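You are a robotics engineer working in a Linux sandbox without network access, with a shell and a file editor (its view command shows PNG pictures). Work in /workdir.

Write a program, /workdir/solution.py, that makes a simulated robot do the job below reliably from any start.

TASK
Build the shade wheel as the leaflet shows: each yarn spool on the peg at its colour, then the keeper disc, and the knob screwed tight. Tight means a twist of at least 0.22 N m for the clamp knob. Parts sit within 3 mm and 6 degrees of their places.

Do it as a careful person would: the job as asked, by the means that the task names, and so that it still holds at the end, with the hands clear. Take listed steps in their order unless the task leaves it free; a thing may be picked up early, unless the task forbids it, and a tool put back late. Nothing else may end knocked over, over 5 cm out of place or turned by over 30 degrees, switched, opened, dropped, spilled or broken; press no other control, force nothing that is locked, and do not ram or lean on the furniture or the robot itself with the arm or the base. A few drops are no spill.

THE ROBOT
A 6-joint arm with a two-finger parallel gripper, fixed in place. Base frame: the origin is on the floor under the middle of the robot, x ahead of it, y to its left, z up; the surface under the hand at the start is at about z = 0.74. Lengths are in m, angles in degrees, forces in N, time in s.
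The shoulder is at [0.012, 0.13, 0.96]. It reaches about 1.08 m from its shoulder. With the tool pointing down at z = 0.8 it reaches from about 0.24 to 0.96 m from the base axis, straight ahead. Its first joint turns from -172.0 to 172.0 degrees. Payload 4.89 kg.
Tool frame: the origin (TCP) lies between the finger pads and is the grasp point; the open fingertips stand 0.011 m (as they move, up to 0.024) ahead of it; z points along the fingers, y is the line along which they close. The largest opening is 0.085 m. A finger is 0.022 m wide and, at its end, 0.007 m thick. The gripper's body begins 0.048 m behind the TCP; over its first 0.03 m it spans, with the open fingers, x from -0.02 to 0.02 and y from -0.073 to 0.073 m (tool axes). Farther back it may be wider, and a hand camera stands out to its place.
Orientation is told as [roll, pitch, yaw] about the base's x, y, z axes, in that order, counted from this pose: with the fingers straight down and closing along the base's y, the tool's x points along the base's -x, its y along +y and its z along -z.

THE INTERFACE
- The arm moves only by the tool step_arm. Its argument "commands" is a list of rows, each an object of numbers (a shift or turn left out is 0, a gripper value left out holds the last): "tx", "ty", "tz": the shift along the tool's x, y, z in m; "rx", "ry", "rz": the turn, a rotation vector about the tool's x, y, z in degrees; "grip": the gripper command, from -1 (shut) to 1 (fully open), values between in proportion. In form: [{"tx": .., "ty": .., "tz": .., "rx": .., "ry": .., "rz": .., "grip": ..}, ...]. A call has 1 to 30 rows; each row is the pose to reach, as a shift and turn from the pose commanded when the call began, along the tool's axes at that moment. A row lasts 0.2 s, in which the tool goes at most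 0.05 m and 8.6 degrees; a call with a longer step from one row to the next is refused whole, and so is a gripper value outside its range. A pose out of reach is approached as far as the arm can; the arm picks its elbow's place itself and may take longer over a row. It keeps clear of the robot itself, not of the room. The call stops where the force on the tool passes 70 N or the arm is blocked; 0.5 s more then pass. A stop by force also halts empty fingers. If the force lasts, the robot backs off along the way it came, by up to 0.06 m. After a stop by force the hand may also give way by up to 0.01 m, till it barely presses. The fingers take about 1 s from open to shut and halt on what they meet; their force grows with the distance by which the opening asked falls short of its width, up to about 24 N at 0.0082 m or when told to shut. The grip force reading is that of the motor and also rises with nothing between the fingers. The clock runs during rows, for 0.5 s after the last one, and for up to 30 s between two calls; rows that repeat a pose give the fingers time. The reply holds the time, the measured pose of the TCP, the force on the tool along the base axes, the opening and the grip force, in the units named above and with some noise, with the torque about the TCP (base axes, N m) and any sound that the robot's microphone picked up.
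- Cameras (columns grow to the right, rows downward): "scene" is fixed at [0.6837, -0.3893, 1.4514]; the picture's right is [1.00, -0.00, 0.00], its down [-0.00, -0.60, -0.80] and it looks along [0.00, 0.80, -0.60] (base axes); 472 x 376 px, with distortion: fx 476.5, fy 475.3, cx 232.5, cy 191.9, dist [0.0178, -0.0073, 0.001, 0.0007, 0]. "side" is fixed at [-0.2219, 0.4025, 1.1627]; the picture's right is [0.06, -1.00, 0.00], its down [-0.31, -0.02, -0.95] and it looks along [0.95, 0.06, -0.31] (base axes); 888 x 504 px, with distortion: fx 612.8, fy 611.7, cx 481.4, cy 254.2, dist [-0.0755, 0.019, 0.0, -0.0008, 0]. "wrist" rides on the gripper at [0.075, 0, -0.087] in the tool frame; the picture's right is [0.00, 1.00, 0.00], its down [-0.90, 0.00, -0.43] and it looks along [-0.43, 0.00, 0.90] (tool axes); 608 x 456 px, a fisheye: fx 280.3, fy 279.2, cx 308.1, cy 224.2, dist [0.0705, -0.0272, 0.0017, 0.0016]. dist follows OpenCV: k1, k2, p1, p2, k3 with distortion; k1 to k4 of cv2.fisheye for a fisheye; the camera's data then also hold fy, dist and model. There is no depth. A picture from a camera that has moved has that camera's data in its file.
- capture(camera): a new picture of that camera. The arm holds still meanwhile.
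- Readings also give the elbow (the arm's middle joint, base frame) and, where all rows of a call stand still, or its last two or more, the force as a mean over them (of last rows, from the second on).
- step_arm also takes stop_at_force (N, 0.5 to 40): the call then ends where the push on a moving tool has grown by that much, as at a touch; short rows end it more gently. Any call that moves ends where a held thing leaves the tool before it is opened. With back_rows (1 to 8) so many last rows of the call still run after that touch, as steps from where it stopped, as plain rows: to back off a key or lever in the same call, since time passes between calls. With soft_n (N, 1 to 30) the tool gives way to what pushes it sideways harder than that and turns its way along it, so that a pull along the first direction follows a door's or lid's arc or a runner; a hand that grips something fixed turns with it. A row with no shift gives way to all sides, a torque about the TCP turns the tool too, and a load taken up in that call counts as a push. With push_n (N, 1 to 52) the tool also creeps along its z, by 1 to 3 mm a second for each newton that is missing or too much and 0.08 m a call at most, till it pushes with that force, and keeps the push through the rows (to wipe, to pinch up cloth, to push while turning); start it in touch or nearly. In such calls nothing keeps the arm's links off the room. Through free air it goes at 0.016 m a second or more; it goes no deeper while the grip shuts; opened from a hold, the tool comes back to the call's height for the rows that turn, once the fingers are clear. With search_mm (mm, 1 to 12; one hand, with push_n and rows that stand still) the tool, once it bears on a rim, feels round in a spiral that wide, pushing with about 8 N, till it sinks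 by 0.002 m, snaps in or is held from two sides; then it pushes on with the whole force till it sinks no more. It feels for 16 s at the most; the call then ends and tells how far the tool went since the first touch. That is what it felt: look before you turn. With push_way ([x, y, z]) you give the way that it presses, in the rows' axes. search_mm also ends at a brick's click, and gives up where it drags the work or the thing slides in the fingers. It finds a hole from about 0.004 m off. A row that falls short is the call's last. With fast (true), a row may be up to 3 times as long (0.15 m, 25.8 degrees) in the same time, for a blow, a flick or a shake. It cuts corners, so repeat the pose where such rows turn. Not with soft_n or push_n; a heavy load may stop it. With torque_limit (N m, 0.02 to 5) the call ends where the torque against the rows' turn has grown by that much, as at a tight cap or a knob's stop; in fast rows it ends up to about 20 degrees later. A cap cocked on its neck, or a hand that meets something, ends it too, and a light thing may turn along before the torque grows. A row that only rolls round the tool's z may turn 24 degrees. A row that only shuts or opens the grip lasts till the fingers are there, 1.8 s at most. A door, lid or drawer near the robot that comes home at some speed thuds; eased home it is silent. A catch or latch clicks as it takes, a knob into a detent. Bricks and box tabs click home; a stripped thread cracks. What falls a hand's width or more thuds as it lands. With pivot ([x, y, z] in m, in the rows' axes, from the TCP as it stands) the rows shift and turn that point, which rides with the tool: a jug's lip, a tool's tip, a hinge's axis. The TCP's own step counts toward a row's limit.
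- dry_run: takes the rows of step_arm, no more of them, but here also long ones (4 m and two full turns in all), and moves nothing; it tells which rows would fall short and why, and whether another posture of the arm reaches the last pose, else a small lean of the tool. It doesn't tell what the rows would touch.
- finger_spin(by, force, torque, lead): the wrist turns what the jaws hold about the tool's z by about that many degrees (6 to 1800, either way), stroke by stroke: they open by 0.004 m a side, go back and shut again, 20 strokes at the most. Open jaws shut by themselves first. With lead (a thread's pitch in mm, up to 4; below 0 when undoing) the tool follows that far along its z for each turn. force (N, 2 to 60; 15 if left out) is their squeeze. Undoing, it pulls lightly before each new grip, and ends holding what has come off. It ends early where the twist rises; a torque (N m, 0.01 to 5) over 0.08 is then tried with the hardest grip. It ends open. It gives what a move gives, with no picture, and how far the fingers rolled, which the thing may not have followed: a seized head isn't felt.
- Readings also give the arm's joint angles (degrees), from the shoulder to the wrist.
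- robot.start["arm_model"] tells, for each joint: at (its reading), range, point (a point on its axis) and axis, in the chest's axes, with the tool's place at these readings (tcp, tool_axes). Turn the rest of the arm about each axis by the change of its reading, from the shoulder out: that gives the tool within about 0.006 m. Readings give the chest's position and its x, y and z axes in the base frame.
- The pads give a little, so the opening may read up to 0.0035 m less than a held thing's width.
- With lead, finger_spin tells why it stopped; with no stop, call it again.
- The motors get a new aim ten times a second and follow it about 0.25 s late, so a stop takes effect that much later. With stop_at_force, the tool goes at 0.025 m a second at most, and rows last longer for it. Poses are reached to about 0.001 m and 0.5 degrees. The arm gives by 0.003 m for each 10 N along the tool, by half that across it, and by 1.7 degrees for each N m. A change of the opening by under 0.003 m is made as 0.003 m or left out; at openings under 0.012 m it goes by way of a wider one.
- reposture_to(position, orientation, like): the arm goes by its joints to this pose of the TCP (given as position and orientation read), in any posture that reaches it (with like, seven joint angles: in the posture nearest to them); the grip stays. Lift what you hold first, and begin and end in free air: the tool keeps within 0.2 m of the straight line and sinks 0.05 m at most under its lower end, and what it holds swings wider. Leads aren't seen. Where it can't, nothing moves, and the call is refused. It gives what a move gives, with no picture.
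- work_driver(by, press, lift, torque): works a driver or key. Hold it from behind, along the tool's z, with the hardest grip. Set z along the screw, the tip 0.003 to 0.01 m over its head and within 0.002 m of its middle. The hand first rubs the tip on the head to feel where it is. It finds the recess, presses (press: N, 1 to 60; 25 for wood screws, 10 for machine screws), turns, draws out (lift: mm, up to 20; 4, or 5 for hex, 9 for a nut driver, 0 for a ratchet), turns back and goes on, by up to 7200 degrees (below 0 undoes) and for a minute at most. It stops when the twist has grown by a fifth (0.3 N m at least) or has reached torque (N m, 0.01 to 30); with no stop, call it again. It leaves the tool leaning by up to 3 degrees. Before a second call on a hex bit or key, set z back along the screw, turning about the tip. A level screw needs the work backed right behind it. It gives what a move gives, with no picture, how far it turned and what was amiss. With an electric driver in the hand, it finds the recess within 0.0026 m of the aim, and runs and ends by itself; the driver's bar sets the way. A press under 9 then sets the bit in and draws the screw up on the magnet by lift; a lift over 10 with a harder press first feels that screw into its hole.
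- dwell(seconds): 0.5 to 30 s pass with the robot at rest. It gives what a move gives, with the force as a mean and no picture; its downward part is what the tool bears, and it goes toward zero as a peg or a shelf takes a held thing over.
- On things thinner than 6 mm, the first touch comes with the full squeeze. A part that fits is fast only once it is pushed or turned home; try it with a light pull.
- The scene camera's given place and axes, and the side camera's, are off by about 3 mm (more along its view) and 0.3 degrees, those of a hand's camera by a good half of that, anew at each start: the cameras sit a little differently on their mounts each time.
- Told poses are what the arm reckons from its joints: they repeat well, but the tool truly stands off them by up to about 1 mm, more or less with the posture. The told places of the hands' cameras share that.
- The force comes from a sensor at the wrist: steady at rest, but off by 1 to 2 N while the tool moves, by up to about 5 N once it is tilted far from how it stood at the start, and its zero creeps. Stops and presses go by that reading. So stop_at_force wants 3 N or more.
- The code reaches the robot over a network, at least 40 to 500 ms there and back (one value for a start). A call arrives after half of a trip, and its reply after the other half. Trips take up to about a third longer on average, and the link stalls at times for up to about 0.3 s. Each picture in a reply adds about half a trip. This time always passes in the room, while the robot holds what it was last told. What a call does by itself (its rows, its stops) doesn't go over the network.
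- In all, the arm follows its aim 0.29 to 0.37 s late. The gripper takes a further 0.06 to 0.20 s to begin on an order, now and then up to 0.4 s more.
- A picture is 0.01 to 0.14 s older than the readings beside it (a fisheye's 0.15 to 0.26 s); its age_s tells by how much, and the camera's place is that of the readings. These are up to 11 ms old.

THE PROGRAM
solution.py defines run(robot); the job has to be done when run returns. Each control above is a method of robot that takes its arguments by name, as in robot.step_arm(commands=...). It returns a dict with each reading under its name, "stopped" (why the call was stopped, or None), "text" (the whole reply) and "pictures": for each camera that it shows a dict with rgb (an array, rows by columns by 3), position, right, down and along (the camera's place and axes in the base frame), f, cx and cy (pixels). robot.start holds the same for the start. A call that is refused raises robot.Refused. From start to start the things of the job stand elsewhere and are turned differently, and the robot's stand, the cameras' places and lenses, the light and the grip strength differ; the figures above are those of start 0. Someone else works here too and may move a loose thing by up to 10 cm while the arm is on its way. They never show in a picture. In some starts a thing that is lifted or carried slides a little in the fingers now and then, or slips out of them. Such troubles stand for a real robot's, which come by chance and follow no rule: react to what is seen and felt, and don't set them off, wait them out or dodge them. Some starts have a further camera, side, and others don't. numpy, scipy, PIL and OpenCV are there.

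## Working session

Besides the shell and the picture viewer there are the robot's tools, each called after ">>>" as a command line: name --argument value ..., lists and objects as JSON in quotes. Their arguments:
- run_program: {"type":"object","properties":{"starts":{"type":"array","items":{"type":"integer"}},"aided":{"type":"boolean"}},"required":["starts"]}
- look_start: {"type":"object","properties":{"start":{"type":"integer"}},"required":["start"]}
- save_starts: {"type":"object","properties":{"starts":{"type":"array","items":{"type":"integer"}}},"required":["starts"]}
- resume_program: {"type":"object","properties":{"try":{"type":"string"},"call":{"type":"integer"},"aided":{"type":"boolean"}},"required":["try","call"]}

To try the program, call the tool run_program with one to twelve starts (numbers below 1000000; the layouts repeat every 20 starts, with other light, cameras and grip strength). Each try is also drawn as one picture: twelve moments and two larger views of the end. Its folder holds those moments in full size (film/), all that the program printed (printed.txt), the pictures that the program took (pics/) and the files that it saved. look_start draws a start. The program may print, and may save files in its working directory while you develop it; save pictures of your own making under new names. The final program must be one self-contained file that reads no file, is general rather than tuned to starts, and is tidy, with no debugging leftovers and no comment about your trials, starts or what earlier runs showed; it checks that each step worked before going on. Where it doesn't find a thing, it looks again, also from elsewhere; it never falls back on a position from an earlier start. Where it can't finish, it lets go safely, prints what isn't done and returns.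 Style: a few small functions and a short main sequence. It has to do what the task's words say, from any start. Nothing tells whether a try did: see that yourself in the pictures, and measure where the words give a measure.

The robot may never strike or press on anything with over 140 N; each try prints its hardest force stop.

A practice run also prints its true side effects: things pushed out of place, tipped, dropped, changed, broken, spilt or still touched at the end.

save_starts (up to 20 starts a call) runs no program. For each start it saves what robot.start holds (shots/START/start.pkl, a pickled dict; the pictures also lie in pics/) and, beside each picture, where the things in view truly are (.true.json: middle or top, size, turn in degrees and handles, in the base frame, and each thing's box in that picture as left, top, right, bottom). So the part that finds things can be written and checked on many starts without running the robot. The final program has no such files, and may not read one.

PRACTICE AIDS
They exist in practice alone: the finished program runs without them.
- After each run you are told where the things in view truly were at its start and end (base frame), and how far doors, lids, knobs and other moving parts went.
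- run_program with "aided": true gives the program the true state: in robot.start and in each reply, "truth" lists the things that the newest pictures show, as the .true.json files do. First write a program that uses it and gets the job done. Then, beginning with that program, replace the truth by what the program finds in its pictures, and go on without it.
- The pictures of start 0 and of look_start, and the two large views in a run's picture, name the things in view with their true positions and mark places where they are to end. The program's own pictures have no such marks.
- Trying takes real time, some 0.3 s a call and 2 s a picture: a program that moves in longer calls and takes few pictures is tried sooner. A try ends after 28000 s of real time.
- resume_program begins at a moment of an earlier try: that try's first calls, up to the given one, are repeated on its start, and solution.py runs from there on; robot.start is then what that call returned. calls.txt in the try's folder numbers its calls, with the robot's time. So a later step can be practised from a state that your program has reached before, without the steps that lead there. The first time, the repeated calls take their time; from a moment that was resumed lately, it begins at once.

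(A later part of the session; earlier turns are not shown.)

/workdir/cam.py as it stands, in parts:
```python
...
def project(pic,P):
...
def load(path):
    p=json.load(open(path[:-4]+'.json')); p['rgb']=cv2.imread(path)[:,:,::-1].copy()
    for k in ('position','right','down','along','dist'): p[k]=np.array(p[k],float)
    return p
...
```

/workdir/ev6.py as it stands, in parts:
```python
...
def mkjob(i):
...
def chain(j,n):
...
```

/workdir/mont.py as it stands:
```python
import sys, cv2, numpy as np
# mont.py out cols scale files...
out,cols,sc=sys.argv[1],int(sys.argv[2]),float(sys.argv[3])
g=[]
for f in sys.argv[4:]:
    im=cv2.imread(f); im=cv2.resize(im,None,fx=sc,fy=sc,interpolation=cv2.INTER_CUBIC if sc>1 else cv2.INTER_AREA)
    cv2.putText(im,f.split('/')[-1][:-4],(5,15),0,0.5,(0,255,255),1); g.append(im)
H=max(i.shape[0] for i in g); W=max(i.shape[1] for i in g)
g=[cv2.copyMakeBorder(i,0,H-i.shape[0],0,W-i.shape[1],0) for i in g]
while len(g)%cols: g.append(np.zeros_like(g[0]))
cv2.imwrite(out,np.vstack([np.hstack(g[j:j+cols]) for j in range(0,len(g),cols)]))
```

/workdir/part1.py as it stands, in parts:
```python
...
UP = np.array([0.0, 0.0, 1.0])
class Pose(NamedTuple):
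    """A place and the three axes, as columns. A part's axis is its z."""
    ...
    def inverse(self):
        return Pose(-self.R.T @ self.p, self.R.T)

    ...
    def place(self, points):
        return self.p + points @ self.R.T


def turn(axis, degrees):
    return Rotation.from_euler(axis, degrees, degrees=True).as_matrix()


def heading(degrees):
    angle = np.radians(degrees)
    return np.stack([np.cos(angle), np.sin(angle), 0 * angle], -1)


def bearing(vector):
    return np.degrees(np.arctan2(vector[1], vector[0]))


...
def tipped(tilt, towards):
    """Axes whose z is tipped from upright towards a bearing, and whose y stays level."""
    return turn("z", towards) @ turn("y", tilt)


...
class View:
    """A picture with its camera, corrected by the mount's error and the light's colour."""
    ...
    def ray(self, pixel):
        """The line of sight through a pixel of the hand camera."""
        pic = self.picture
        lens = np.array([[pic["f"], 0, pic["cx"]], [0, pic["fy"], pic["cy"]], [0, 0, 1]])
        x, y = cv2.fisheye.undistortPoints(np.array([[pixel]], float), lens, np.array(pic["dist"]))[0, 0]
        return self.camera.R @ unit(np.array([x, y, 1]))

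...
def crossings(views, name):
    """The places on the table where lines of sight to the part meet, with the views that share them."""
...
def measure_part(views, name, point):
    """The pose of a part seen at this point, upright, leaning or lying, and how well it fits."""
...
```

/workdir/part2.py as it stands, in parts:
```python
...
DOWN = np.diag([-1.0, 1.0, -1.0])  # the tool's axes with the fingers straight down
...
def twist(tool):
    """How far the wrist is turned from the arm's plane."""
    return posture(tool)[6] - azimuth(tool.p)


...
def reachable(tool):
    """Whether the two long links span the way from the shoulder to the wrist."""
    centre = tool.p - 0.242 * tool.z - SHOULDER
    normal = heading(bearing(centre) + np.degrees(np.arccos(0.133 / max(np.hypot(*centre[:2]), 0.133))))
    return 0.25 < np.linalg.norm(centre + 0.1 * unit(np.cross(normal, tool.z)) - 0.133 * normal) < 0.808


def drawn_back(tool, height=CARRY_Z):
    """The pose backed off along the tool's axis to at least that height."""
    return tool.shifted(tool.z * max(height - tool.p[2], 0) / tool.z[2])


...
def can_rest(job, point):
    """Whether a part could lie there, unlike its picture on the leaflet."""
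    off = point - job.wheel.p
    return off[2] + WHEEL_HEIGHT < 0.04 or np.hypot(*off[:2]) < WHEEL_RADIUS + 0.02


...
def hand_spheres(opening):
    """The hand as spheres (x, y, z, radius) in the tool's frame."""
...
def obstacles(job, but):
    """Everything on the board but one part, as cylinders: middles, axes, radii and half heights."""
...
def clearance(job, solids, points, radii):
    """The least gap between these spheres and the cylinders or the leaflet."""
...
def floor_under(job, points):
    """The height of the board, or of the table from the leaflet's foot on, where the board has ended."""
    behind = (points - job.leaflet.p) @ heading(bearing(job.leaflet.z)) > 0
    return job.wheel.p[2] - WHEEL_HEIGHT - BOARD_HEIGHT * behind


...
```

>>> run_program --starts '[200,201,202,203,204,205,206,207,208,209]'

```text
start 200: the program ran to its end; ended at 970 s after 432 calls; force stops 0; side effects: none; picture: runs/021_start200/film.png
truly, at the start (base frame, m): wheel base middle [0.697, 0.436, 0.803], turned -45.0 degrees; red yarn spool middle [0.416, 0.462, 0.771], turned 166.0 degrees; orange yarn spool middle [0.807, 0.122, 0.771], turned 145.0 degrees; yellow yarn spool middle [0.527, 0.702, 0.771], turned 0.0 degrees; green yarn spool middle [0.67, 0.199, 0.771], turned -90.0 degrees; teal yarn spool middle [0.34, 0.5, 0.767], turned 60.0 degrees; blue yarn spool middle [0.605, 0.612, 0.771], turned 135.0 degrees; purple yarn spool middle [0.812, 0.327, 0.771], turned 57.0 degrees; pink yarn spool middle [0.418, 0.607, 0.771], turned -12.0 degrees; brown yarn spool middle [0.536, 0.505, 0.771], turned -103.0 degrees; keeper disc middle [0.94, 0.225, 0.76], turned -47.0 degrees; clamp knob middle [0.887, 0.387, 0.762], turned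 108.0 degrees
truly, at the end (base frame, m): wheel base middle [0.697, 0.436, 0.803], turned -45.0 degrees; red yarn spool middle [0.648, 0.386, 0.795], turned 98.0 degrees; orange yarn spool middle [0.691, 0.366, 0.795], turned 130.0 degrees; yellow yarn spool middle [0.737, 0.379, 0.795], turned -16.0 degrees; green yarn spool middle [0.765, 0.417, 0.795], turned -60.0 degrees; teal yarn spool middle [0.761, 0.465, 0.795], turned 79.0 degrees; blue yarn spool middle [0.727, 0.5, 0.795], turned 64.0 degrees; purple yarn spool middle [0.678, 0.503, 0.795], turned 83.0 degrees; pink yarn spool middle [0.64, 0.476, 0.795], turned -51.0 degrees; brown yarn spool middle [0.627, 0.429, 0.795], turned -68.0 degrees; keeper disc middle [0.697, 0.436, 0.83], turned -33.0 degrees; clamp knob middle [0.697, 0.436, 0.855], turned 92.0 degrees; yarn board middle [0.676, 0.414, 0.744], turned -45.0 degrees; shade wheel leaflet middle [0.866, 0.604, 0.873], turned -45.0 degrees
The shade wheel is built and its knob is tight.

start 201: the program ran to its end; ended at 773 s after 415 calls; force stops 0; side effects: none; picture: runs/021_start201/film.png
truly, at the start (base frame, m): wheel base middle [0.514, 0.398, 0.803], turned -44.0 degrees; red yarn spool middle [0.337, 0.485, 0.771], turned 135.0 degrees; orange yarn spool middle [0.726, 0.136, 0.771], turned 124.0 degrees; yellow yarn spool middle [0.363, 0.711, 0.771], turned -125.0 degrees; green yarn spool middle [0.561, 0.216, 0.771], turned 155.0 degrees; teal yarn spool middle [0.199, 0.436, 0.762], turned 162.0 degrees; blue yarn spool middle [0.456, 0.616, 0.771], turned -52.0 degrees; purple yarn spool middle [0.634, 0.277, 0.771], turned -149.0 degrees; pink yarn spool middle [0.313, 0.575, 0.771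], turned -14.0 degrees; brown yarn spool middle [0.4, 0.549, 0.771], turned 135.0 degrees; keeper disc middle [0.782, 0.238, 0.76], turned 135.0 degrees; clamp knob middle [0.729, 0.354, 0.762], turned 135.0 degrees
truly, at the end (base frame, m): wheel base middle [0.514, 0.398, 0.803], turned -44.0 degrees; red yarn spool middle [0.465, 0.348, 0.795], turned 63.0 degrees; orange yarn spool middle [0.509, 0.328, 0.795], turned 110.0 degrees; yellow yarn spool middle [0.555, 0.342, 0.795], turned -158.0 degrees; green yarn spool middle [0.581, 0.382, 0.795], turned -180.0 degrees; teal yarn spool middle [0.576, 0.429, 0.795], turned 160.0 degrees; blue yarn spool middle [0.541, 0.462, 0.795], turned -129.0 degrees; purple yarn spool middle [0.494, 0.465, 0.795], turned -158.0 degrees; pink yarn spool middle [0.456, 0.437, 0.795], turned -26.0 degrees; brown yarn spool middle [0.444, 0.39, 0.795], turned 173.0 degrees; keeper disc middle [0.514, 0.398, 0.83], turned 159.0 degrees; clamp knob middle [0.514, 0.398, 0.855], turned 131.0 degrees; yarn board middle [0.535, 0.414, 0.744], turned -45.0 degrees; shade wheel leaflet middle [0.725, 0.604, 0.873], turned -45.0 degrees
teal: stopped in row 6: the held thing left the tool; the commanded pose is now the measured one
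teal: it has moved
The shade wheel is built and its knob is tight.

start 202: the program ran to its end; ended at 514 s after 331 calls; force stops 0; side effects: none; picture: runs/021_start202/film.png
truly, at the start (base frame, m): wheel base middle [0.662, 0.4, 0.803], turned -45.0 degrees; red yarn spool middle [0.443, 0.45, 0.771], turned 135.0 degrees; orange yarn spool middle [0.791, 0.057, 0.771], turned 112.0 degrees; yellow yarn spool middle [0.614, 0.719, 0.762], turned -123.0 degrees; green yarn spool middle [0.519, 0.23, 0.762], turned 59.0 degrees; teal yarn spool middle [0.36, 0.552, 0.771], turned 21.0 degrees; blue yarn spool middle [0.604, 0.59, 0.771], turned -118.0 degrees; purple yarn spool middle [0.752, 0.247, 0.771], turned -88.0 degrees; pink yarn spool middle [0.413, 0.594, 0.771], turned 140.0 degrees; brown yarn spool middle [0.506, 0.479, 0.771], turned 116.0 degrees; keeper disc middle [0.893, 0.19, 0.76], turned -159.0 degrees; clamp knob middle [0.835, 0.319, 0.762], turned 135.0 degrees; tie-dyed t-shirt middle [0.234, 0.724, 0.772], its own corners (two of the hem, then the upper outer ends) [[0.174, 0.777, 0.741], [0.231, 0.732, 0.741], [0.199, 0.62, 0.741], [0.249, 0.817, 0.741]], the middle of its top edge [0.277, 0.649, 0.745], 21% lying open
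truly, at the end (base frame, m): wheel base middle [0.662, 0.4, 0.803], turned -45.0 degrees; red yarn spool middle [0.612, 0.351, 0.795], turned 72.0 degrees; orange yarn spool middle [0.655, 0.33, 0.795], turned 103.0 degrees; yellow yarn spool middle [0.688, 0.776, 0.762], turned -121.0 degrees; green yarn spool middle [0.519, 0.23, 0.762], turned 59.0 degrees; teal yarn spool middle [0.36, 0.552, 0.771], turned 21.0 degrees; blue yarn spool middle [0.604, 0.59, 0.771], turned -118.0 degrees; purple yarn spool middle [0.752, 0.247, 0.771], turned -88.0 degrees; pink yarn spool middle [0.413, 0.594, 0.771], turned 140.0 degrees; brown yarn spool middle [0.506, 0.479, 0.771], turned 116.0 degrees; keeper disc middle [0.893, 0.19, 0.76], turned -159.0 degrees; clamp knob middle [0.835, 0.319, 0.762], turned 135.0 degrees; yarn board middle [0.641, 0.379, 0.744], turned -45.0 degrees; shade wheel leaflet middle [0.831, 0.569, 0.873], turned -45.0 degrees
yellow: it has moved
yellow: it is not to be seen
yellow: it is not to be seen
yellow: it is not to be seen
yellow: it is not to be seen
yellow: it is not to be seen
yellow: it is not to be seen
Stopped: the yellow part could not be put on. Not done: yellow, green, teal, blue, purple, pink, brown, disc, knob

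start 203: the program ran to its end; ended at 735 s after 401 calls; force stops 0; side effects: none; picture: runs/021_start203/film.png
truly, at the start (base frame, m): wheel base middle [0.585, -0.05, 0.803], turned 93.0 degrees; red yarn spool middle [0.482, 0.137, 0.771], turned -108.0 degrees; orange yarn spool middle [0.475, -0.3, 0.771], turned 154.0 degrees; yellow yarn spool middle [0.762, 0.278, 0.771], turned -18.0 degrees; green yarn spool middle [0.56, -0.268, 0.771], turned -136.0 degrees; teal yarn spool middle [0.476, 0.254, 0.771], turned 154.0 degrees; blue yarn spool middle [0.721, 0.126, 0.771], turned 157.0 degrees; purple yarn spool middle [0.637, -0.268, 0.771], turned 117.0 degrees; pink yarn spool middle [0.637, 0.295, 0.771], turned -164.0 degrees; brown yarn spool middle [0.636, 0.123, 0.771], turned -120.0 degrees; keeper disc middle [0.658, -0.403, 0.76], turned 176.0 degrees; clamp knob middle [0.701, -0.234, 0.762], turned -71.0 degrees
truly, at the end (base frame, m): wheel base middle [0.585, -0.05, 0.803], turned 92.0 degrees; red yarn spool middle [0.655, -0.046, 0.795], turned 176.0 degrees; orange yarn spool middle [0.637, -0.002, 0.795], turned 144.0 degrees; yellow yarn spool middle [0.594, 0.02, 0.795], turned -45.0 degrees; green yarn spool middle [0.547, 0.01, 0.795], turned -105.0 degrees; teal yarn spool middle [0.518, -0.029, 0.795], turned 163.0 degrees; blue yarn spool middle [0.521, -0.076, 0.795], turned 77.0 degrees; purple yarn spool middle [0.552, -0.112, 0.795], turned 110.0 degrees; pink yarn spool middle [0.599, -0.118, 0.795], turned 152.0 degrees; brown yarn spool middle [0.64, -0.093, 0.795], turned -78.0 degrees; keeper disc middle [0.586, -0.05, 0.83], turned -165.0 degrees; clamp knob middle [0.585,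 -0.05, 0.855], turned -89.0 degrees; yarn board middle [0.621, -0.085, 0.744], turned -90.0 degrees; shade wheel leaflet middle [0.89, -0.085, 0.873], turned -90.0 degrees
green: the fingers missed it
The shade wheel is built and its knob is tight.

start 204: the program ran to its end; ended at 730 s after 386 calls; force stops 0; side effects: none; picture: runs/021_start204/film.png
truly, at the start (base frame, m): wheel base middle [0.662, 0.471, 0.803], turned -45.0 degrees; red yarn spool middle [0.403, 0.482, 0.771], turned 102.0 degrees; orange yarn spool middle [0.819, 0.188, 0.771], turned 43.0 degrees; yellow yarn spool middle [0.478, 0.776, 0.771], turned 69.0 degrees; green yarn spool middle [0.638, 0.233, 0.771], turned -21.0 degrees; teal yarn spool middle [0.356, 0.526, 0.771], turned 66.0 degrees; blue yarn spool middle [0.539, 0.649, 0.771], turned -172.0 degrees; purple yarn spool middle [0.768, 0.322, 0.771], turned 135.0 degrees; pink yarn spool middle [0.436, 0.633, 0.771], turned 52.0 degrees; brown yarn spool middle [0.506, 0.584, 0.771], turned 135.0 degrees; keeper disc middle [0.888, 0.273, 0.76], turned 135.0 degrees; clamp knob middle [0.849, 0.417, 0.762], turned -96.0 degrees
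truly, at the end (base frame, m): wheel base middle [0.662, 0.471, 0.803], turned -45.0 degrees; red yarn spool middle [0.612, 0.421, 0.795], turned -14.0 degrees; orange yarn spool middle [0.655, 0.401, 0.795], turned 20.0 degrees; yellow yarn spool middle [0.701, 0.413, 0.795], turned 46.0 degrees; green yarn spool middle [0.729, 0.453, 0.795], turned -3.0 degrees; teal yarn spool middle [0.725, 0.5, 0.795], turned 92.0 degrees; blue yarn spool middle [0.691, 0.534, 0.795], turned 110.0 degrees; purple yarn spool middle [0.643, 0.538, 0.795], turned 126.0 degrees; pink yarn spool middle [0.604, 0.511, 0.795], turned 12.0 degrees; brown yarn spool middle [0.592, 0.464, 0.795], turned 176.0 degrees; keeper disc middle [0.662, 0.471, 0.83], turned 148.0 degrees; clamp knob middle [0.662, 0.471, 0.855], turned -99.0 degrees; yarn board middle [0.641, 0.45, 0.744], turned -45.0 degrees; shade wheel leaflet middle [0.831, 0.64, 0.873], turned -45.0 degrees
The shade wheel is built and its knob is tight.

start 205: the program ran to its end; ended at 790 s after 401 calls; force stops 0; side effects: none; picture: runs/021_start205/film.png
truly, at the start (base frame, m): wheel base middle [0.626, 0.436, 0.803], turned -45.0 degrees; red yarn spool middle [0.357, 0.445, 0.771], turned -78.0 degrees; orange yarn spool middle [0.651, 0.112, 0.766], turned -26.0 degrees; yellow yarn spool middle [0.444, 0.709, 0.771], turned -68.0 degrees; green yarn spool middle [0.495, 0.233, 0.762], turned -87.0 degrees; teal yarn spool middle [0.257, 0.567, 0.771], turned 98.0 degrees; blue yarn spool middle [0.525, 0.646, 0.771], turned -99.0 degrees; purple yarn spool middle [0.721, 0.252, 0.771], turned -174.0 degrees; pink yarn spool middle [0.385, 0.597, 0.771], turned 45.0 degrees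; brown yarn spool middle [0.481, 0.501, 0.771], turned 83.0 degrees; keeper disc middle [0.874, 0.229, 0.76], turned -60.0 degrees; clamp knob middle [0.787, 0.388, 0.762], turned -127.0 degrees; yarn board middle [0.605, 0.414, 0.744], turned -45.0 degrees
truly, at the end (base frame, m): wheel base middle [0.626, 0.435, 0.803], turned -45.0 degrees; red yarn spool middle [0.576, 0.386, 0.795], turned -147.0 degrees; orange yarn spool middle [0.62, 0.366, 0.795], turned -45.0 degrees; yellow yarn spool middle [0.666, 0.378, 0.795], turned -99.0 degrees; green yarn spool middle [0.694, 0.417, 0.795], turned -74.0 degrees; teal yarn spool middle [0.69, 0.465, 0.795], turned 112.0 degrees; blue yarn spool middle [0.656, 0.498, 0.795], turned -179.0 degrees; purple yarn spool middle [0.609, 0.503, 0.795], turned 176.0 degrees; pink yarn spool middle [0.568, 0.475, 0.795], turned 7.0 degrees; brown yarn spool middle [0.557, 0.429, 0.795], turned 170.0 degrees; keeper disc middle [0.626, 0.435, 0.83], turned -32.0 degrees; clamp knob middle [0.626, 0.435, 0.855], turned -138.0 degrees; yarn board middle [0.605, 0.414, 0.744], turned -45.0 degrees; shade wheel leaflet middle [0.798, 0.609, 0.873], turned -46.0 degrees
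teal: the fingers missed it
The shade wheel is built and its knob is tight.

start 206: the program ran to its end; ended at 982 s after 455 calls; force stops 0; side effects: none; picture: runs/021_start206/film.png
truly, at the start (base frame, m): wheel base middle [0.591, 0.471, 0.803], turned -45.0 degrees; red yarn spool middle [0.346, 0.54, 0.771], turned 6.0 degrees; orange yarn spool middle [0.61, 0.081, 0.762], turned 15.0 degrees; yellow yarn spool middle [0.535, 0.769, 0.757], turned -53.0 degrees; green yarn spool middle [0.518, 0.293, 0.771], turned -168.0 degrees; teal yarn spool middle [0.308, 0.584, 0.771], turned 135.0 degrees; blue yarn spool middle [0.529, 0.649, 0.771], turned -146.0 degrees; purple yarn spool middle [0.686, 0.315, 0.771], turned -146.0 degrees; pink yarn spool middle [0.351, 0.663, 0.771], turned 75.0 degrees; brown yarn spool middle [0.433, 0.551, 0.771], turned -137.0 degrees; keeper disc middle [0.817, 0.273, 0.76], turned 135.0 degrees; clamp knob middle [0.725, 0.389, 0.762], turned -48.0 degrees
truly, at the end (base frame, m): wheel base middle [0.591, 0.471, 0.803], turned -45.0 degrees; red yarn spool middle [0.541, 0.422, 0.795], turned -107.0 degrees; orange yarn spool middle [0.585, 0.401, 0.795], turned 16.0 degrees; yellow yarn spool middle [0.631, 0.413, 0.795], turned -74.0 degrees; green yarn spool middle [0.658, 0.453, 0.795], turned -152.0 degrees; teal yarn spool middle [0.655, 0.5, 0.795], turned 158.0 degrees; blue yarn spool middle [0.62, 0.534, 0.795], turned 134.0 degrees; purple yarn spool middle [0.573, 0.538, 0.795], turned -150.0 degrees; pink yarn spool middle [0.533, 0.511, 0.795], turned 60.0 degrees; brown yarn spool middle [0.521, 0.465, 0.795], turned -94.0 degrees; keeper disc middle [0.591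, 0.47, 0.83], turned 157.0 degrees; clamp knob middle [0.591, 0.471, 0.855], turned -30.0 degrees; yarn board middle [0.57, 0.45, 0.744], turned -45.0 degrees; shade wheel leaflet middle [0.766, 0.646, 0.873], turned -45.0 degrees
The shade wheel is built and its knob is tight.

start 207: the program ran to its end; ended at 818 s after 401 calls; force stops 0; side effects: none; picture: runs/021_start207/film.png
truly, at the start (base frame, m): wheel base middle [0.627, 0.436, 0.803], turned -45.0 degrees; red yarn spool middle [0.399, 0.536, 0.771], turned -115.0 degrees; orange yarn spool middle [0.736, 0.105, 0.771], turned 5.0 degrees; yellow yarn spool middle [0.488, 0.66, 0.771], turned 82.0 degrees; green yarn spool middle [0.54, 0.192, 0.757], turned -44.0 degrees; teal yarn spool middle [0.305, 0.513, 0.771], turned 4.0 degrees; blue yarn spool middle [0.538, 0.576, 0.771], turned 117.0 degrees; purple yarn spool middle [0.747, 0.308, 0.771], turned 111.0 degrees; pink yarn spool middle [0.377, 0.66, 0.771], turned -40.0 degrees; brown yarn spool middle [0.471, 0.549, 0.771], turned 135.0 degrees; keeper disc middle [0.853, 0.238, 0.76], turned 135.0 degrees; clamp knob middle [0.811, 0.336, 0.762], turned -42.0 degrees; yarn board middle [0.605, 0.414, 0.744], turned -45.0 degrees
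truly, at the end (base frame, m): wheel base middle [0.627, 0.436, 0.803], turned -45.0 degrees; red yarn spool middle [0.577, 0.387, 0.795], turned 175.0 degrees; orange yarn spool middle [0.62, 0.366, 0.795], turned -5.0 degrees; yellow yarn spool middle [0.666, 0.378, 0.795], turned 51.0 degrees; green yarn spool middle [0.694, 0.418, 0.795], turned -3.0 degrees; teal yarn spool middle [0.69, 0.465, 0.795], turned 30.0 degrees; blue yarn spool middle [0.656, 0.499, 0.795], turned 30.0 degrees; purple yarn spool middle [0.608, 0.503, 0.795], turned 104.0 degrees; pink yarn spool middle [0.569, 0.476, 0.795], turned -83.0 degrees; brown yarn spool middle [0.557, 0.429, 0.795], turned 176.0 degrees; keeper disc middle [0.626, 0.436, 0.83], turned 149.0 degrees; clamp knob middle [0.627, 0.436, 0.855], turned -54.0 degrees; yarn board middle [0.605, 0.414, 0.744], turned -45.0 degrees; shade wheel leaflet middle [0.787, 0.623, 0.873], turned -45.0 degrees
green: stopped in row 7: the held thing left the tool; the commanded pose is now the measured one
The shade wheel is built and its knob is tight.

start 208: the program ran to its end; ended at 856 s after 444 calls; force stops 0; side effects: none; picture: runs/021_start208/film.png
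truly, at the start (base frame, m): wheel base middle [0.641, 0.402, 0.803], turned 45.0 degrees; red yarn spool middle [0.352, 0.372, 0.757], turned 131.0 degrees; orange yarn spool middle [0.713, 0.105, 0.771], turned -139.0 degrees; yellow yarn spool middle [0.506, 0.641, 0.771], turned 135.0 degrees; green yarn spool middle [0.622, 0.204, 0.771], turned 79.0 degrees; teal yarn spool middle [0.328, 0.439, 0.767], turned 171.0 degrees; blue yarn spool middle [0.576, 0.612, 0.771], turned 111.0 degrees; purple yarn spool middle [0.771, 0.224, 0.771], turned 62.0 degrees; pink yarn spool middle [0.381, 0.61, 0.771], turned -70.0 degrees; brown yarn spool middle [0.489, 0.537, 0.771], turned 72.0 degrees; keeper disc middle [0.909, 0.197, 0.76], turned 149.0 degrees; clamp knob middle [0.866, 0.332, 0.762], turned 48.0 degrees; yarn board middle [0.641, 0.379, 0.744], turned -45.0 degrees
truly, at the end (base frame, m): wheel base middle [0.64, 0.402, 0.803], turned 45.0 degrees; red yarn spool middle [0.689, 0.352, 0.795], turned 3.0 degrees; orange yarn spool middle [0.71, 0.395, 0.795], turned -96.0 degrees; yellow yarn spool middle [0.698, 0.441, 0.795], turned -166.0 degrees; green yarn spool middle [0.659, 0.469, 0.795], turned 41.0 degrees; teal yarn spool middle [0.611, 0.465, 0.795], turned 97.0 degrees; blue yarn spool middle [0.577, 0.431, 0.795], turned 95.0 degrees; purple yarn spool middle [0.572, 0.383, 0.795], turned 118.0 degrees; pink yarn spool middle [0.6, 0.345, 0.795], turned -167.0 degrees; brown yarn spool middle [0.646, 0.332, 0.795], turned 24.0 degrees; keeper disc middle [0.641, 0.401, 0.83], turned 166.0 degrees; clamp knob middle [0.64, 0.402, 0.855], turned 44.0 degrees; yarn board middle [0.641, 0.379, 0.744], turned -45.0 degrees; shade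 wheel leaflet middle [0.831, 0.569, 0.873], turned -45.0 degrees
teal: it has moved
The shade wheel is built and its knob is tight.

start 209: the program ran to its end; ended at 816 s after 426 calls; force stops 0; side effects: none; picture: runs/021_start209/film.png
truly, at the start (base frame, m): wheel base middle [0.662, 0.4, 0.803], turned -45.0 degrees; red yarn spool middle [0.455, 0.482, 0.771], turned -20.0 degrees; orange yarn spool middle [0.779, 0.17, 0.771], turned -130.0 degrees; yellow yarn spool middle [0.496, 0.653, 0.771], turned 132.0 degrees; green yarn spool middle [0.622, 0.146, 0.767], turned -27.0 degrees; teal yarn spool middle [0.278, 0.417, 0.762], turned -114.0 degrees; blue yarn spool middle [0.559, 0.593, 0.771], turned 3.0 degrees; purple yarn spool middle [0.724, 0.252, 0.771], turned -83.0 degrees; pink yarn spool middle [0.377, 0.629, 0.771], turned -46.0 degrees; brown yarn spool middle [0.528, 0.54, 0.771], turned 127.0 degrees; keeper disc middle [0.888, 0.202, 0.76], turned 135.0 degrees; clamp knob middle [0.808, 0.308, 0.762], turned -124.0 degrees
truly, at the end (base frame, m): wheel base middle [0.662, 0.4, 0.803], turned -45.0 degrees; red yarn spool middle [0.611, 0.351, 0.795], turned -83.0 degrees; orange yarn spool middle [0.655, 0.331, 0.795], turned -147.0 degrees; yellow yarn spool middle [0.702, 0.342, 0.795], turned 108.0 degrees; green yarn spool middle [0.729, 0.381, 0.795], turned 2.0 degrees; teal yarn spool middle [0.725, 0.429, 0.795], turned -96.0 degrees; blue yarn spool middle [0.691, 0.464, 0.795], turned -73.0 degrees; purple yarn spool middle [0.644, 0.467, 0.795], turned -41.0 degrees; pink yarn spool middle [0.604, 0.44, 0.795], turned -87.0 degrees; brown yarn spool middle [0.593, 0.394, 0.795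], turned 173.0 degrees; keeper disc middle [0.662, 0.4, 0.83], turned 159.0 degrees; clamp knob middle [0.662, 0.4, 0.855], turned -133.0 degrees; yarn board middle [0.641, 0.379, 0.744], turned -45.0 degrees; shade wheel leaflet middle [0.843, 0.57, 0.873], turned -45.0 degrees
yellow: it has moved
The shade wheel is built and its knob is tight.
```

```bash
cd /workdir; python - <<'E'
import cam,glob,numpy as np,cv2
fs=sorted(glob.glob('runs/021_start202/pics/*_wrist.png'))
P=np.array([0.688,0.776,0.762])
out=[]
for f in fs:
    p=cam.load(f); uv=cam.project(p,P); out.append(f)
    print(f[-13:-10],np.round(p['position'],2),np.round(uv),end=' | ')
    if len(out)>42: break
E
```

```text
000 [0.18 0.41 1.16] [463. 343.] | 004 [0.55 0.34 1.12] [451. 267.] | 008 [0.57 0.42 0.99] [552. -18.] | 013 [0.65 0.3  0.99] [204. 370.] | 017 [0.63 0.21 1.  ] [418. 259.] | 021 [0.48 0.44 1.  ] [524. 373.] | 025 [0.56 0.14 1.1 ] [573. 245.] | 028 [0.46 0.27 1.1 ] [446. 308.] | 032 [0.38 0.4  1.1 ] [303. 319.] | 037 [0.4  0.32 0.98] [350. 383.] | 041 [0.32 0.39 0.98] [294. 383.] | 047 [0.39 0.39 0.94] [331. 448.] | 055 [0.54 0.37 1.  ] [624. 174.] | 068 [0.53 0.24 0.99] [505. 333.] | 071 [0.47 0.33 1.  ] [456. 341.] | 076 [ 0.67 -0.01  0.98] [691. 195.] | 080 [0.66 0.1  0.98] [675. 190.] | 086 [0.72 0.05 0.94] [711. 185.] | 094 [0.58 0.34 1.  ] [623. 196.] | 106 [0.57 0.22 0.99] [538. 314.] | 109 [0.52 0.32 0.99] [494. 322.] | 114 [0.58 0.58 0.98] [336. 271.] | 117 [0.49 0.65 0.98] [239. 270.] | 123 [0.51 0.73 0.91] [383. 285.] | 129 [0.58 0.58 0.98] [337. 269.] | 132 [0.49 0.65 0.98] [238. 269.] | 136 [0.56 0.14 1.1 ] [572. 244.] | 139 [0.46 0.27 1.1 ] [448. 309.] | 142 [0.38 0.4  1.1 ] [302. 320.] | 146 [0.42 0.02 1.1 ] [608. 245.] | 149 [0.3  0.16 1.1 ] [421. 352.] | 152 [0.22 0.33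 1.1 ] [217. 347.] | 156 [0.7 0.  1.1] [662. 132.] | 159 [0.49 0.29 1.1 ] [452. 299.] | 162 [0.31 0.59 1.1 ] [159. 260.] | 166 [0.62 0.27 1.1 ] [529. 242.] | 169 [0.57 0.34 1.1 ] [468. 266.] | 172 [0.53 0.41 1.1 ] [401. 277.] | 177 [0.56 0.14 1.1 ] [573. 244.] | 180 [0.46 0.27 1.1 ] [447. 310.] | 183 [0.38 0.4  1.1 ] [302. 319.] | 187 [0.42 0.02 1.1 ] [606. 244.] | 190 [0.31 0.16 1.1 ] [423. 352.] | 
```

View /workdir/runs/021_start202/film.png

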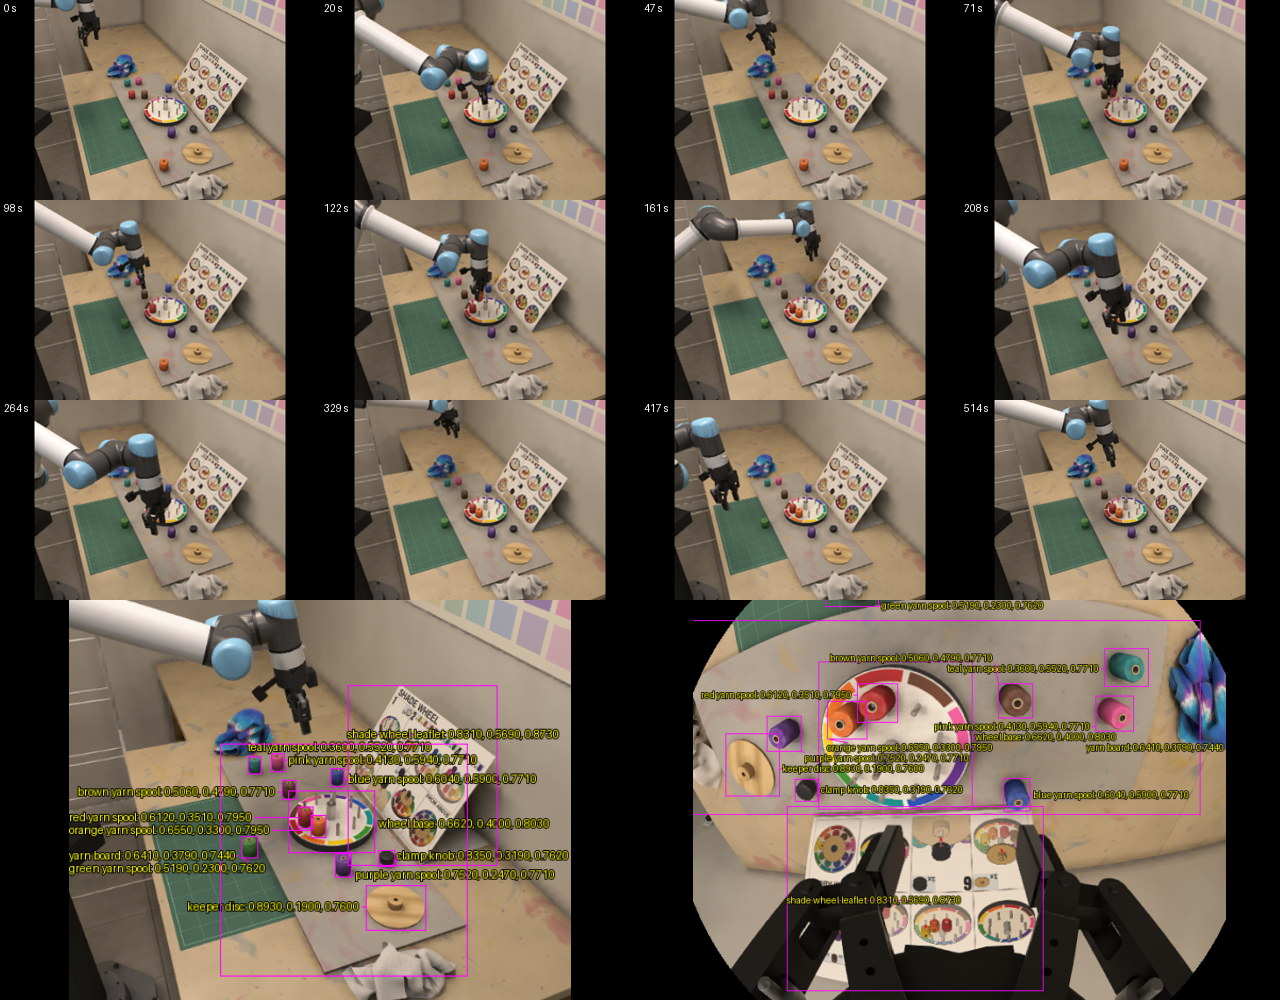

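```bash
cd /workdir && d=runs/021_start202/pics; python mont.py v/m202.png 3 0.7 $d/117_wrist.png $d/123_wrist.png $d/129_wrist.png $d/132_wrist.png $d/142_wrist.png $d/162_wrist.png
```

```text
(no output)
```

View /workdir/v/m202.png

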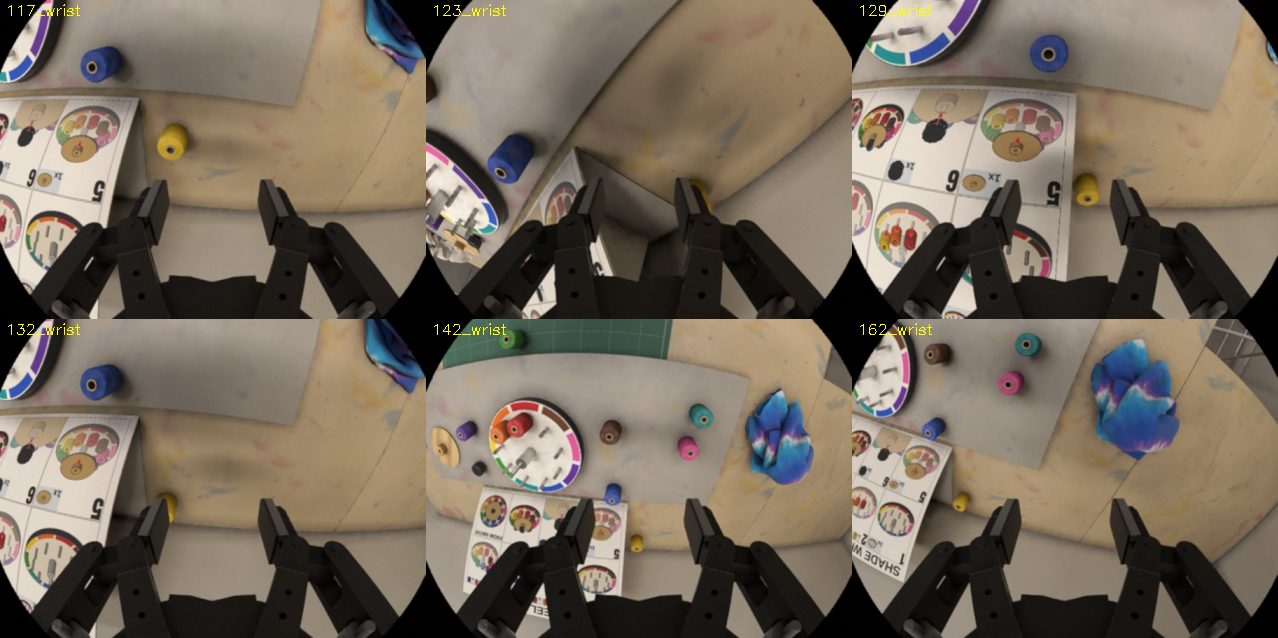

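```bash
cd /workdir && cat ev6.py; python - <<'E'
import json,glob
t=json.load(open(glob.glob('/workdir/shots/2/pics/*scene.true.json')[0])); 
print(type(t), str(t)[:600])
E
grep -h "it has moved\|missed\|left the tool\|not to be\|askew\|does not" runs/01[1-4]_*/printed.txt runs/021*/printed.txt | sed 's/stopped in row.*left the tool.*/slip/' | sort | uniq -c
```

```text
# planner on true layouts (+ random trouble)
import sys,time,pickle; from dr import *
exec(open('part2.py').read())
from cam import truth
from ev1 import TN
class R: pass
def mkjob(i):
    T=truth(i); r=R(); r.start=pickle.load(open(f'shots/{i}/start.pkl','rb')); j=Job(r)
    w=T['wheel base']; j.wheel=Pose(np.array([*w['centre'][:2],.774]),turn('z',w['yaw']-90))
    sc=View(r.start['pictures']['scene']); j.overview=[sc]
    try: j.leaflet=pickle.load(open('/tmp/LF.pkl','rb'))[i]
    except KeyError:
        L=spot_leaflet([sc],j.wheel); j.leaflet=L.shifted(-.01*unit(L.z*[1,1,0]))
    for n in SHAPES:
        t=T.get(TN(n))
        if t is None: continue
        c=np.array(t['centre'])+[0,0,.001]; b=t['yaw']+90 if t['tilt']>60 else (225 if i not in(3,15,16) else 180)
        if t['tilt']>60 and heading(b)@(c-j.wheel.p)<0: b+=180
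        j.loose[n]=Pose(c,tipped(t['tilt'],b))
    return j
def gap(j,n,tool):
    h=hand_spheres(SHAPES[n].grip_width+2*FINGER_GAP); return 1e3*clearance(j,obstacles(j,n),tool.place(h[:,:3]),h[:,3])
def chain(j,n):
    out=[]
    for _ in range(4):
        g=plan_grasp(j,n,j.loose[n])
        if g is None: return out+['NOGRASP']
        t=angle_between(g[1].z,-UP); out.append(f'{t:.0f}/l{angle_between(g[0].z,-UP):.0f}/g{gap(j,n,g[0]):.0f}')
        j.held,j.hold=n,g[1]
        if t<1:
            a=best_approach(j,n,j.seat(n),[g[1]]); return out+['NOSEAT' if a is None else f'seat g{gap(j,n,a[0]):.0f}']
        try: tool=plan_rest(j)
        except Setback: return out+['NOREST']
        p=tool@j.hold; j.loose[n]=Pose(p.p,tipped(angle_between(p.z,UP),bearing(p.z)))
    return out+['LOOP']
if __name__=='__main__':
  for i in range(20):
    j=mkjob(i); t=time.time(); line=[]; seats=[]
    for n in SHAPES:
        if n in j.loose:
            c=chain(j,n); del j.loose[n]
            if len(c)!=2 or 'seat' not in c[-1] or int(c[0].split('g')[1])<10: line.append(n+':'+' '.join(c))
            if 'seat' in c[-1]: seats.append(int(c[-1][6:]))
        j.seated.append(n)
    print(i,' | '.join(line),'minseat',min(seats),f'{time.time()-t:.0f}s',flush=True)
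<class 'dict'> {'time_s': 0.0, 'things': [{'name': 'wheel base', 'centre': [0.662, 0.4, 0.803], 'size': [0.22, 0.22, 0.108], 'yaw': -45.0, 'tilt': 0, 'foot_top_z': [0.749, 0.857], 'box': [189, 179, 281, 246]}, {'name': 'red yarn spool', 'centre': [0.443, 0.45, 0.771], 'size': [0.036, 0.036, 0.045], 'yaw': 135.0, 'tilt': 0, 'foot_top_z': [0.749, 0.794], 'box': [146, 181, 162, 201]}, {'name': 'orange yarn spool', 'centre': [0.791, 0.057, 0.771], 'size': [0.036, 0.036, 0.045], 'yaw': 112.0, 'tilt': 0, 'foot_top_z': [0.749, 0.794], 'box': [270, 318, 292, 349]}, {'name': 'yellow yarn spool', 'centre': [0.614, 0.7
      1 blue: it has moved
      1 blue: slip
      1 brown: it has moved
      1 brown: slip
      1 disc: slip
      2 green: slip
      3 green: the fingers missed it
      1 orange: it has moved
      1 orange: slip
      2 pink: it has moved
      1 pink: the fingers missed it
      1 purple: it has moved
      1 purple: slip
      3 red: it has moved
      2 teal: it has moved
      1 teal: slip
      1 teal: the fingers missed it
      5 yellow: it has moved
      6 yellow: it is not to be seen
      2 yellow: slip
```

```bash
cd /workdir && python - <<'E'
import glob,re,numpy as np
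for d in sorted(glob.glob('runs/01[1-6]_*')):
    L=open(d+'/debug.txt').read().splitlines(); last={}; trouble=None
    for l in L:
        m=re.search(r'locate (\w+) -> P\(\[([^\]]*)\] t([\d.]+)',l)
        if 'SETBACK' in l and ('moved' in l or 'missed' in l): trouble=l.split('SETBACK')[1]
        if m:
            n=m[1]; p=np.array(m[2].split(','),float)
            if trouble and n in last:
                dd=p-last[n][0]; print(d[5:],n,trouble,last[n][0],'t',last[n][1],'->',p,'t',m[3],'d %.0f'%np.hypot(*dd[:2])); 
            trouble=None; last[n]=(p,m[3])
E
```

```text
011_start0 brown  it has moved [534.6 504.  771.5] t 0.0 -> [554.5 565.9 771.6] t 0.0 d 65
011_start10 green  the fingers missed it [338.1 470.7 771.8] t 0.0 -> [384.6 407.4 771.5] t 0.0 d 79
011_start14 purple  it has moved [768.9 250.9 771.3] t 0.0 -> [719.6 263.  772. ] t 0.0 d 51
011_start4 red  it has moved [402.7 482.8 771.6] t 0.0 -> [485.  464.9 771.2] t 0.0 d 84
013_start21 red  it has moved [337.1 485.1 773.2] t 0.0 -> [357.9 540.  773. ] t 0.0 d 59
013_start22 orange  it has moved [791.   56.8 772.5] t 0.0 -> [768.9 102.9 772.8] t 0.0 d 51
013_start23 red  it has moved [482.7 137.3 771. ] t 0.0 -> [556.5 109.6 771.2] t 0.0 d 79
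013_start29 yellow  it has moved [495.7 653.7 771.7] t 0.0 -> [420.  699.7 771.9] t 0.0 d 89
013_start33 pink  the fingers missed it [347.3 579.2 771.9] t 0.0 -> [412.2 561.6 771.4] t 0.0 d 67
013_start35 pink  it has moved [612.9 121.3 771.4] t 0.0 -> [672.3  73.8 771.1] t 0.0 d 76
013_start36 green  the fingers missed it [ 478.8 -165.5  772.3] t 0.0 -> [ 533.7 -201.5  770.9] t 0.0 d 66
013_start38 blue  it has moved [570.1 648.6 772.6] t 0.0 -> [503.9 718.3 772.9] t 0.0 d 96
014_start25 yellow  it has moved [443.9 708.1 771.7] t 0.0 -> [473.1 622.8 771.2] t 0.0 d 90
014_start37 pink  it has moved [469.7 578.9 770.8] t 0.0 -> [421.1 507.7 771.9] t 0.0 d 86
014_start72 yellow  it has moved [459.5 507.7 771.3] t 0.0 -> [458.6 577.6 772. ] t 0.0 d 70
015_start43 teal  it has moved [476.1 254.  771.7] t 0.0 -> [511.  178.4 771.3] t 0.0 d 83
015_start51 red  it has moved [329.5 520.1 771.8] t 0.0 -> [332.  454.6 771.4] t 0.0 d 66
016_start53 blue  it has moved [449.9 395.1 771.8] t 0.0 -> [478.4 323.  772.2] t 0.0 d 78
```

```bash
cd /workdir && cat > ev13.py <<'E'
import cam, glob, time
exec(open('part1.py').read()+open('part2.py').read())
d='runs/021_start202/pics/'
V=lambda k: View(cam.load(f'{d}{k:03d}_wrist.png'))
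foot=np.array([.831,.569,.74])-.075*heading(45); n=heading(45); lat=heading(135)
v=V(129)
for px in [(420,296),(520,294),(370,292)]:
    r=v.ray(px); p=v.camera.p+r*(.74-v.camera.p[2])/r[2]; print('edge',p.round(3),((p-foot)@n).round(3))
y=np.array([.688,.776,.763]); print('yellow',(y-foot)@n,(y-foot)@lat)
from ev6 import mkjob, chain
j=mkjob(2); j.seated=['red','orange']; del j.loose['red'],j.loose['orange']; j.loose['yellow']=Pose(y,np.eye(3)); print(j.leaflet.p,foot)
print(chain(j,'yellow'))
del j.loose['yellow']
vs=[]
for ks in [(129,132),(136,139,142),(146,149,152),(156,159,162),(166,169,172)]:
    vs+=[V(k) for k in ks]; t=time.time()
    c=[(p,s) for p,s in crossings(vs,'yellow') if can_rest(j,p)]
    print(ks,[(p.round(3),len(s),round(measure_part(s,'yellow',p)[1],2)) for p,s in c],round(time.time()-t,1))
E
python ev13.py
```

```text
edge [0.637 0.914 0.74 ] 0.182
edge [0.496 1.046 0.74 ] 0.175
edge [0.688 0.858 0.74 ] 0.179
yellow 0.12025483399593907 0.2474873734152917
[0.76004461 0.49853047 0.744     ] [0.77796699 0.51596699 0.74      ]
['NOGRASP']
(129, 132) [] 0.0
(136, 139, 142) [(array([0.697, 0.782, 0.753]), 2, np.float64(0.89))] 0.2
(146, 149, 152) [(array([0.697, 0.782, 0.753]), 2, np.float64(0.89))] 0.3
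(156, 159, 162) [(array([0.697, 0.782, 0.753]), 3, np.float64(0.86))] 0.4
(166, 169, 172) [(array([0.697, 0.782, 0.753]), 3, np.float64(0.86))] 0.5
```

```bash
cd /workdir && cat > ev14.py <<'E'
from ev6 import *
import ev6
j=mkjob(2); j.seated=['red','orange']; del j.loose['red'],j.loose['orange']
j.leaflet=Pose(np.array([.778,.516,.74]),tipped(30,45))
y=Pose(np.array([.688,.776,.7635]),np.eye(3)); j.loose['yellow']=y
solids,hand=obstacles(j,'yellow'),hand_spheres(.047)
for tilt in (0,12,22,30,38,45,55):
  out=[]
  for t in {tilt,-tilt}:
    hold=Pose(.0135*UP,DOWN@turn('y',t))
    for spin in range(0,360,10):
        tool=Pose(y.p,turn('z',spin))@hold.inverse(); back=drawn_back(tool).p-tool.p
        g=min(clearance(j,solids,tool.place(hand[:,:3])+k*back,hand[:,3]) for k in (0,.15,.4,1))
        sp=tool.place(hand[:,:3]); fl=np.min(sp[:,2]-hand[:,3]-floor_under(j,sp))
        if reachable(tool) and reachable(drawn_back(tool)) and abs(twist(tool))<140 and g>-.005: out.append((t,int(bearing(-tool.z)),round(g*1e3),round(fl*1e3)))
  print(tilt,out)
E
python ev14.py
```

```text
0 []
12 []
22 []
30 [(-30, -170, 1, 12), (30, -170, 1, 12)]
38 [(-38, -170, 3, 11), (38, -170, 3, 11), (38, -160, -3, 11)]
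45 [(-45, 180, 7, 11), (-45, -170, 4, 11), (45, -180, 7, 11), (45, -170, 4, 11), (45, -160, -1, 11)]
55 [(-55, 180, 8, 11), (-55, -170, 4, 11), (55, -180, 8, 1), (55, -170, 4, 1), (55, -160, 2, -8)]
```

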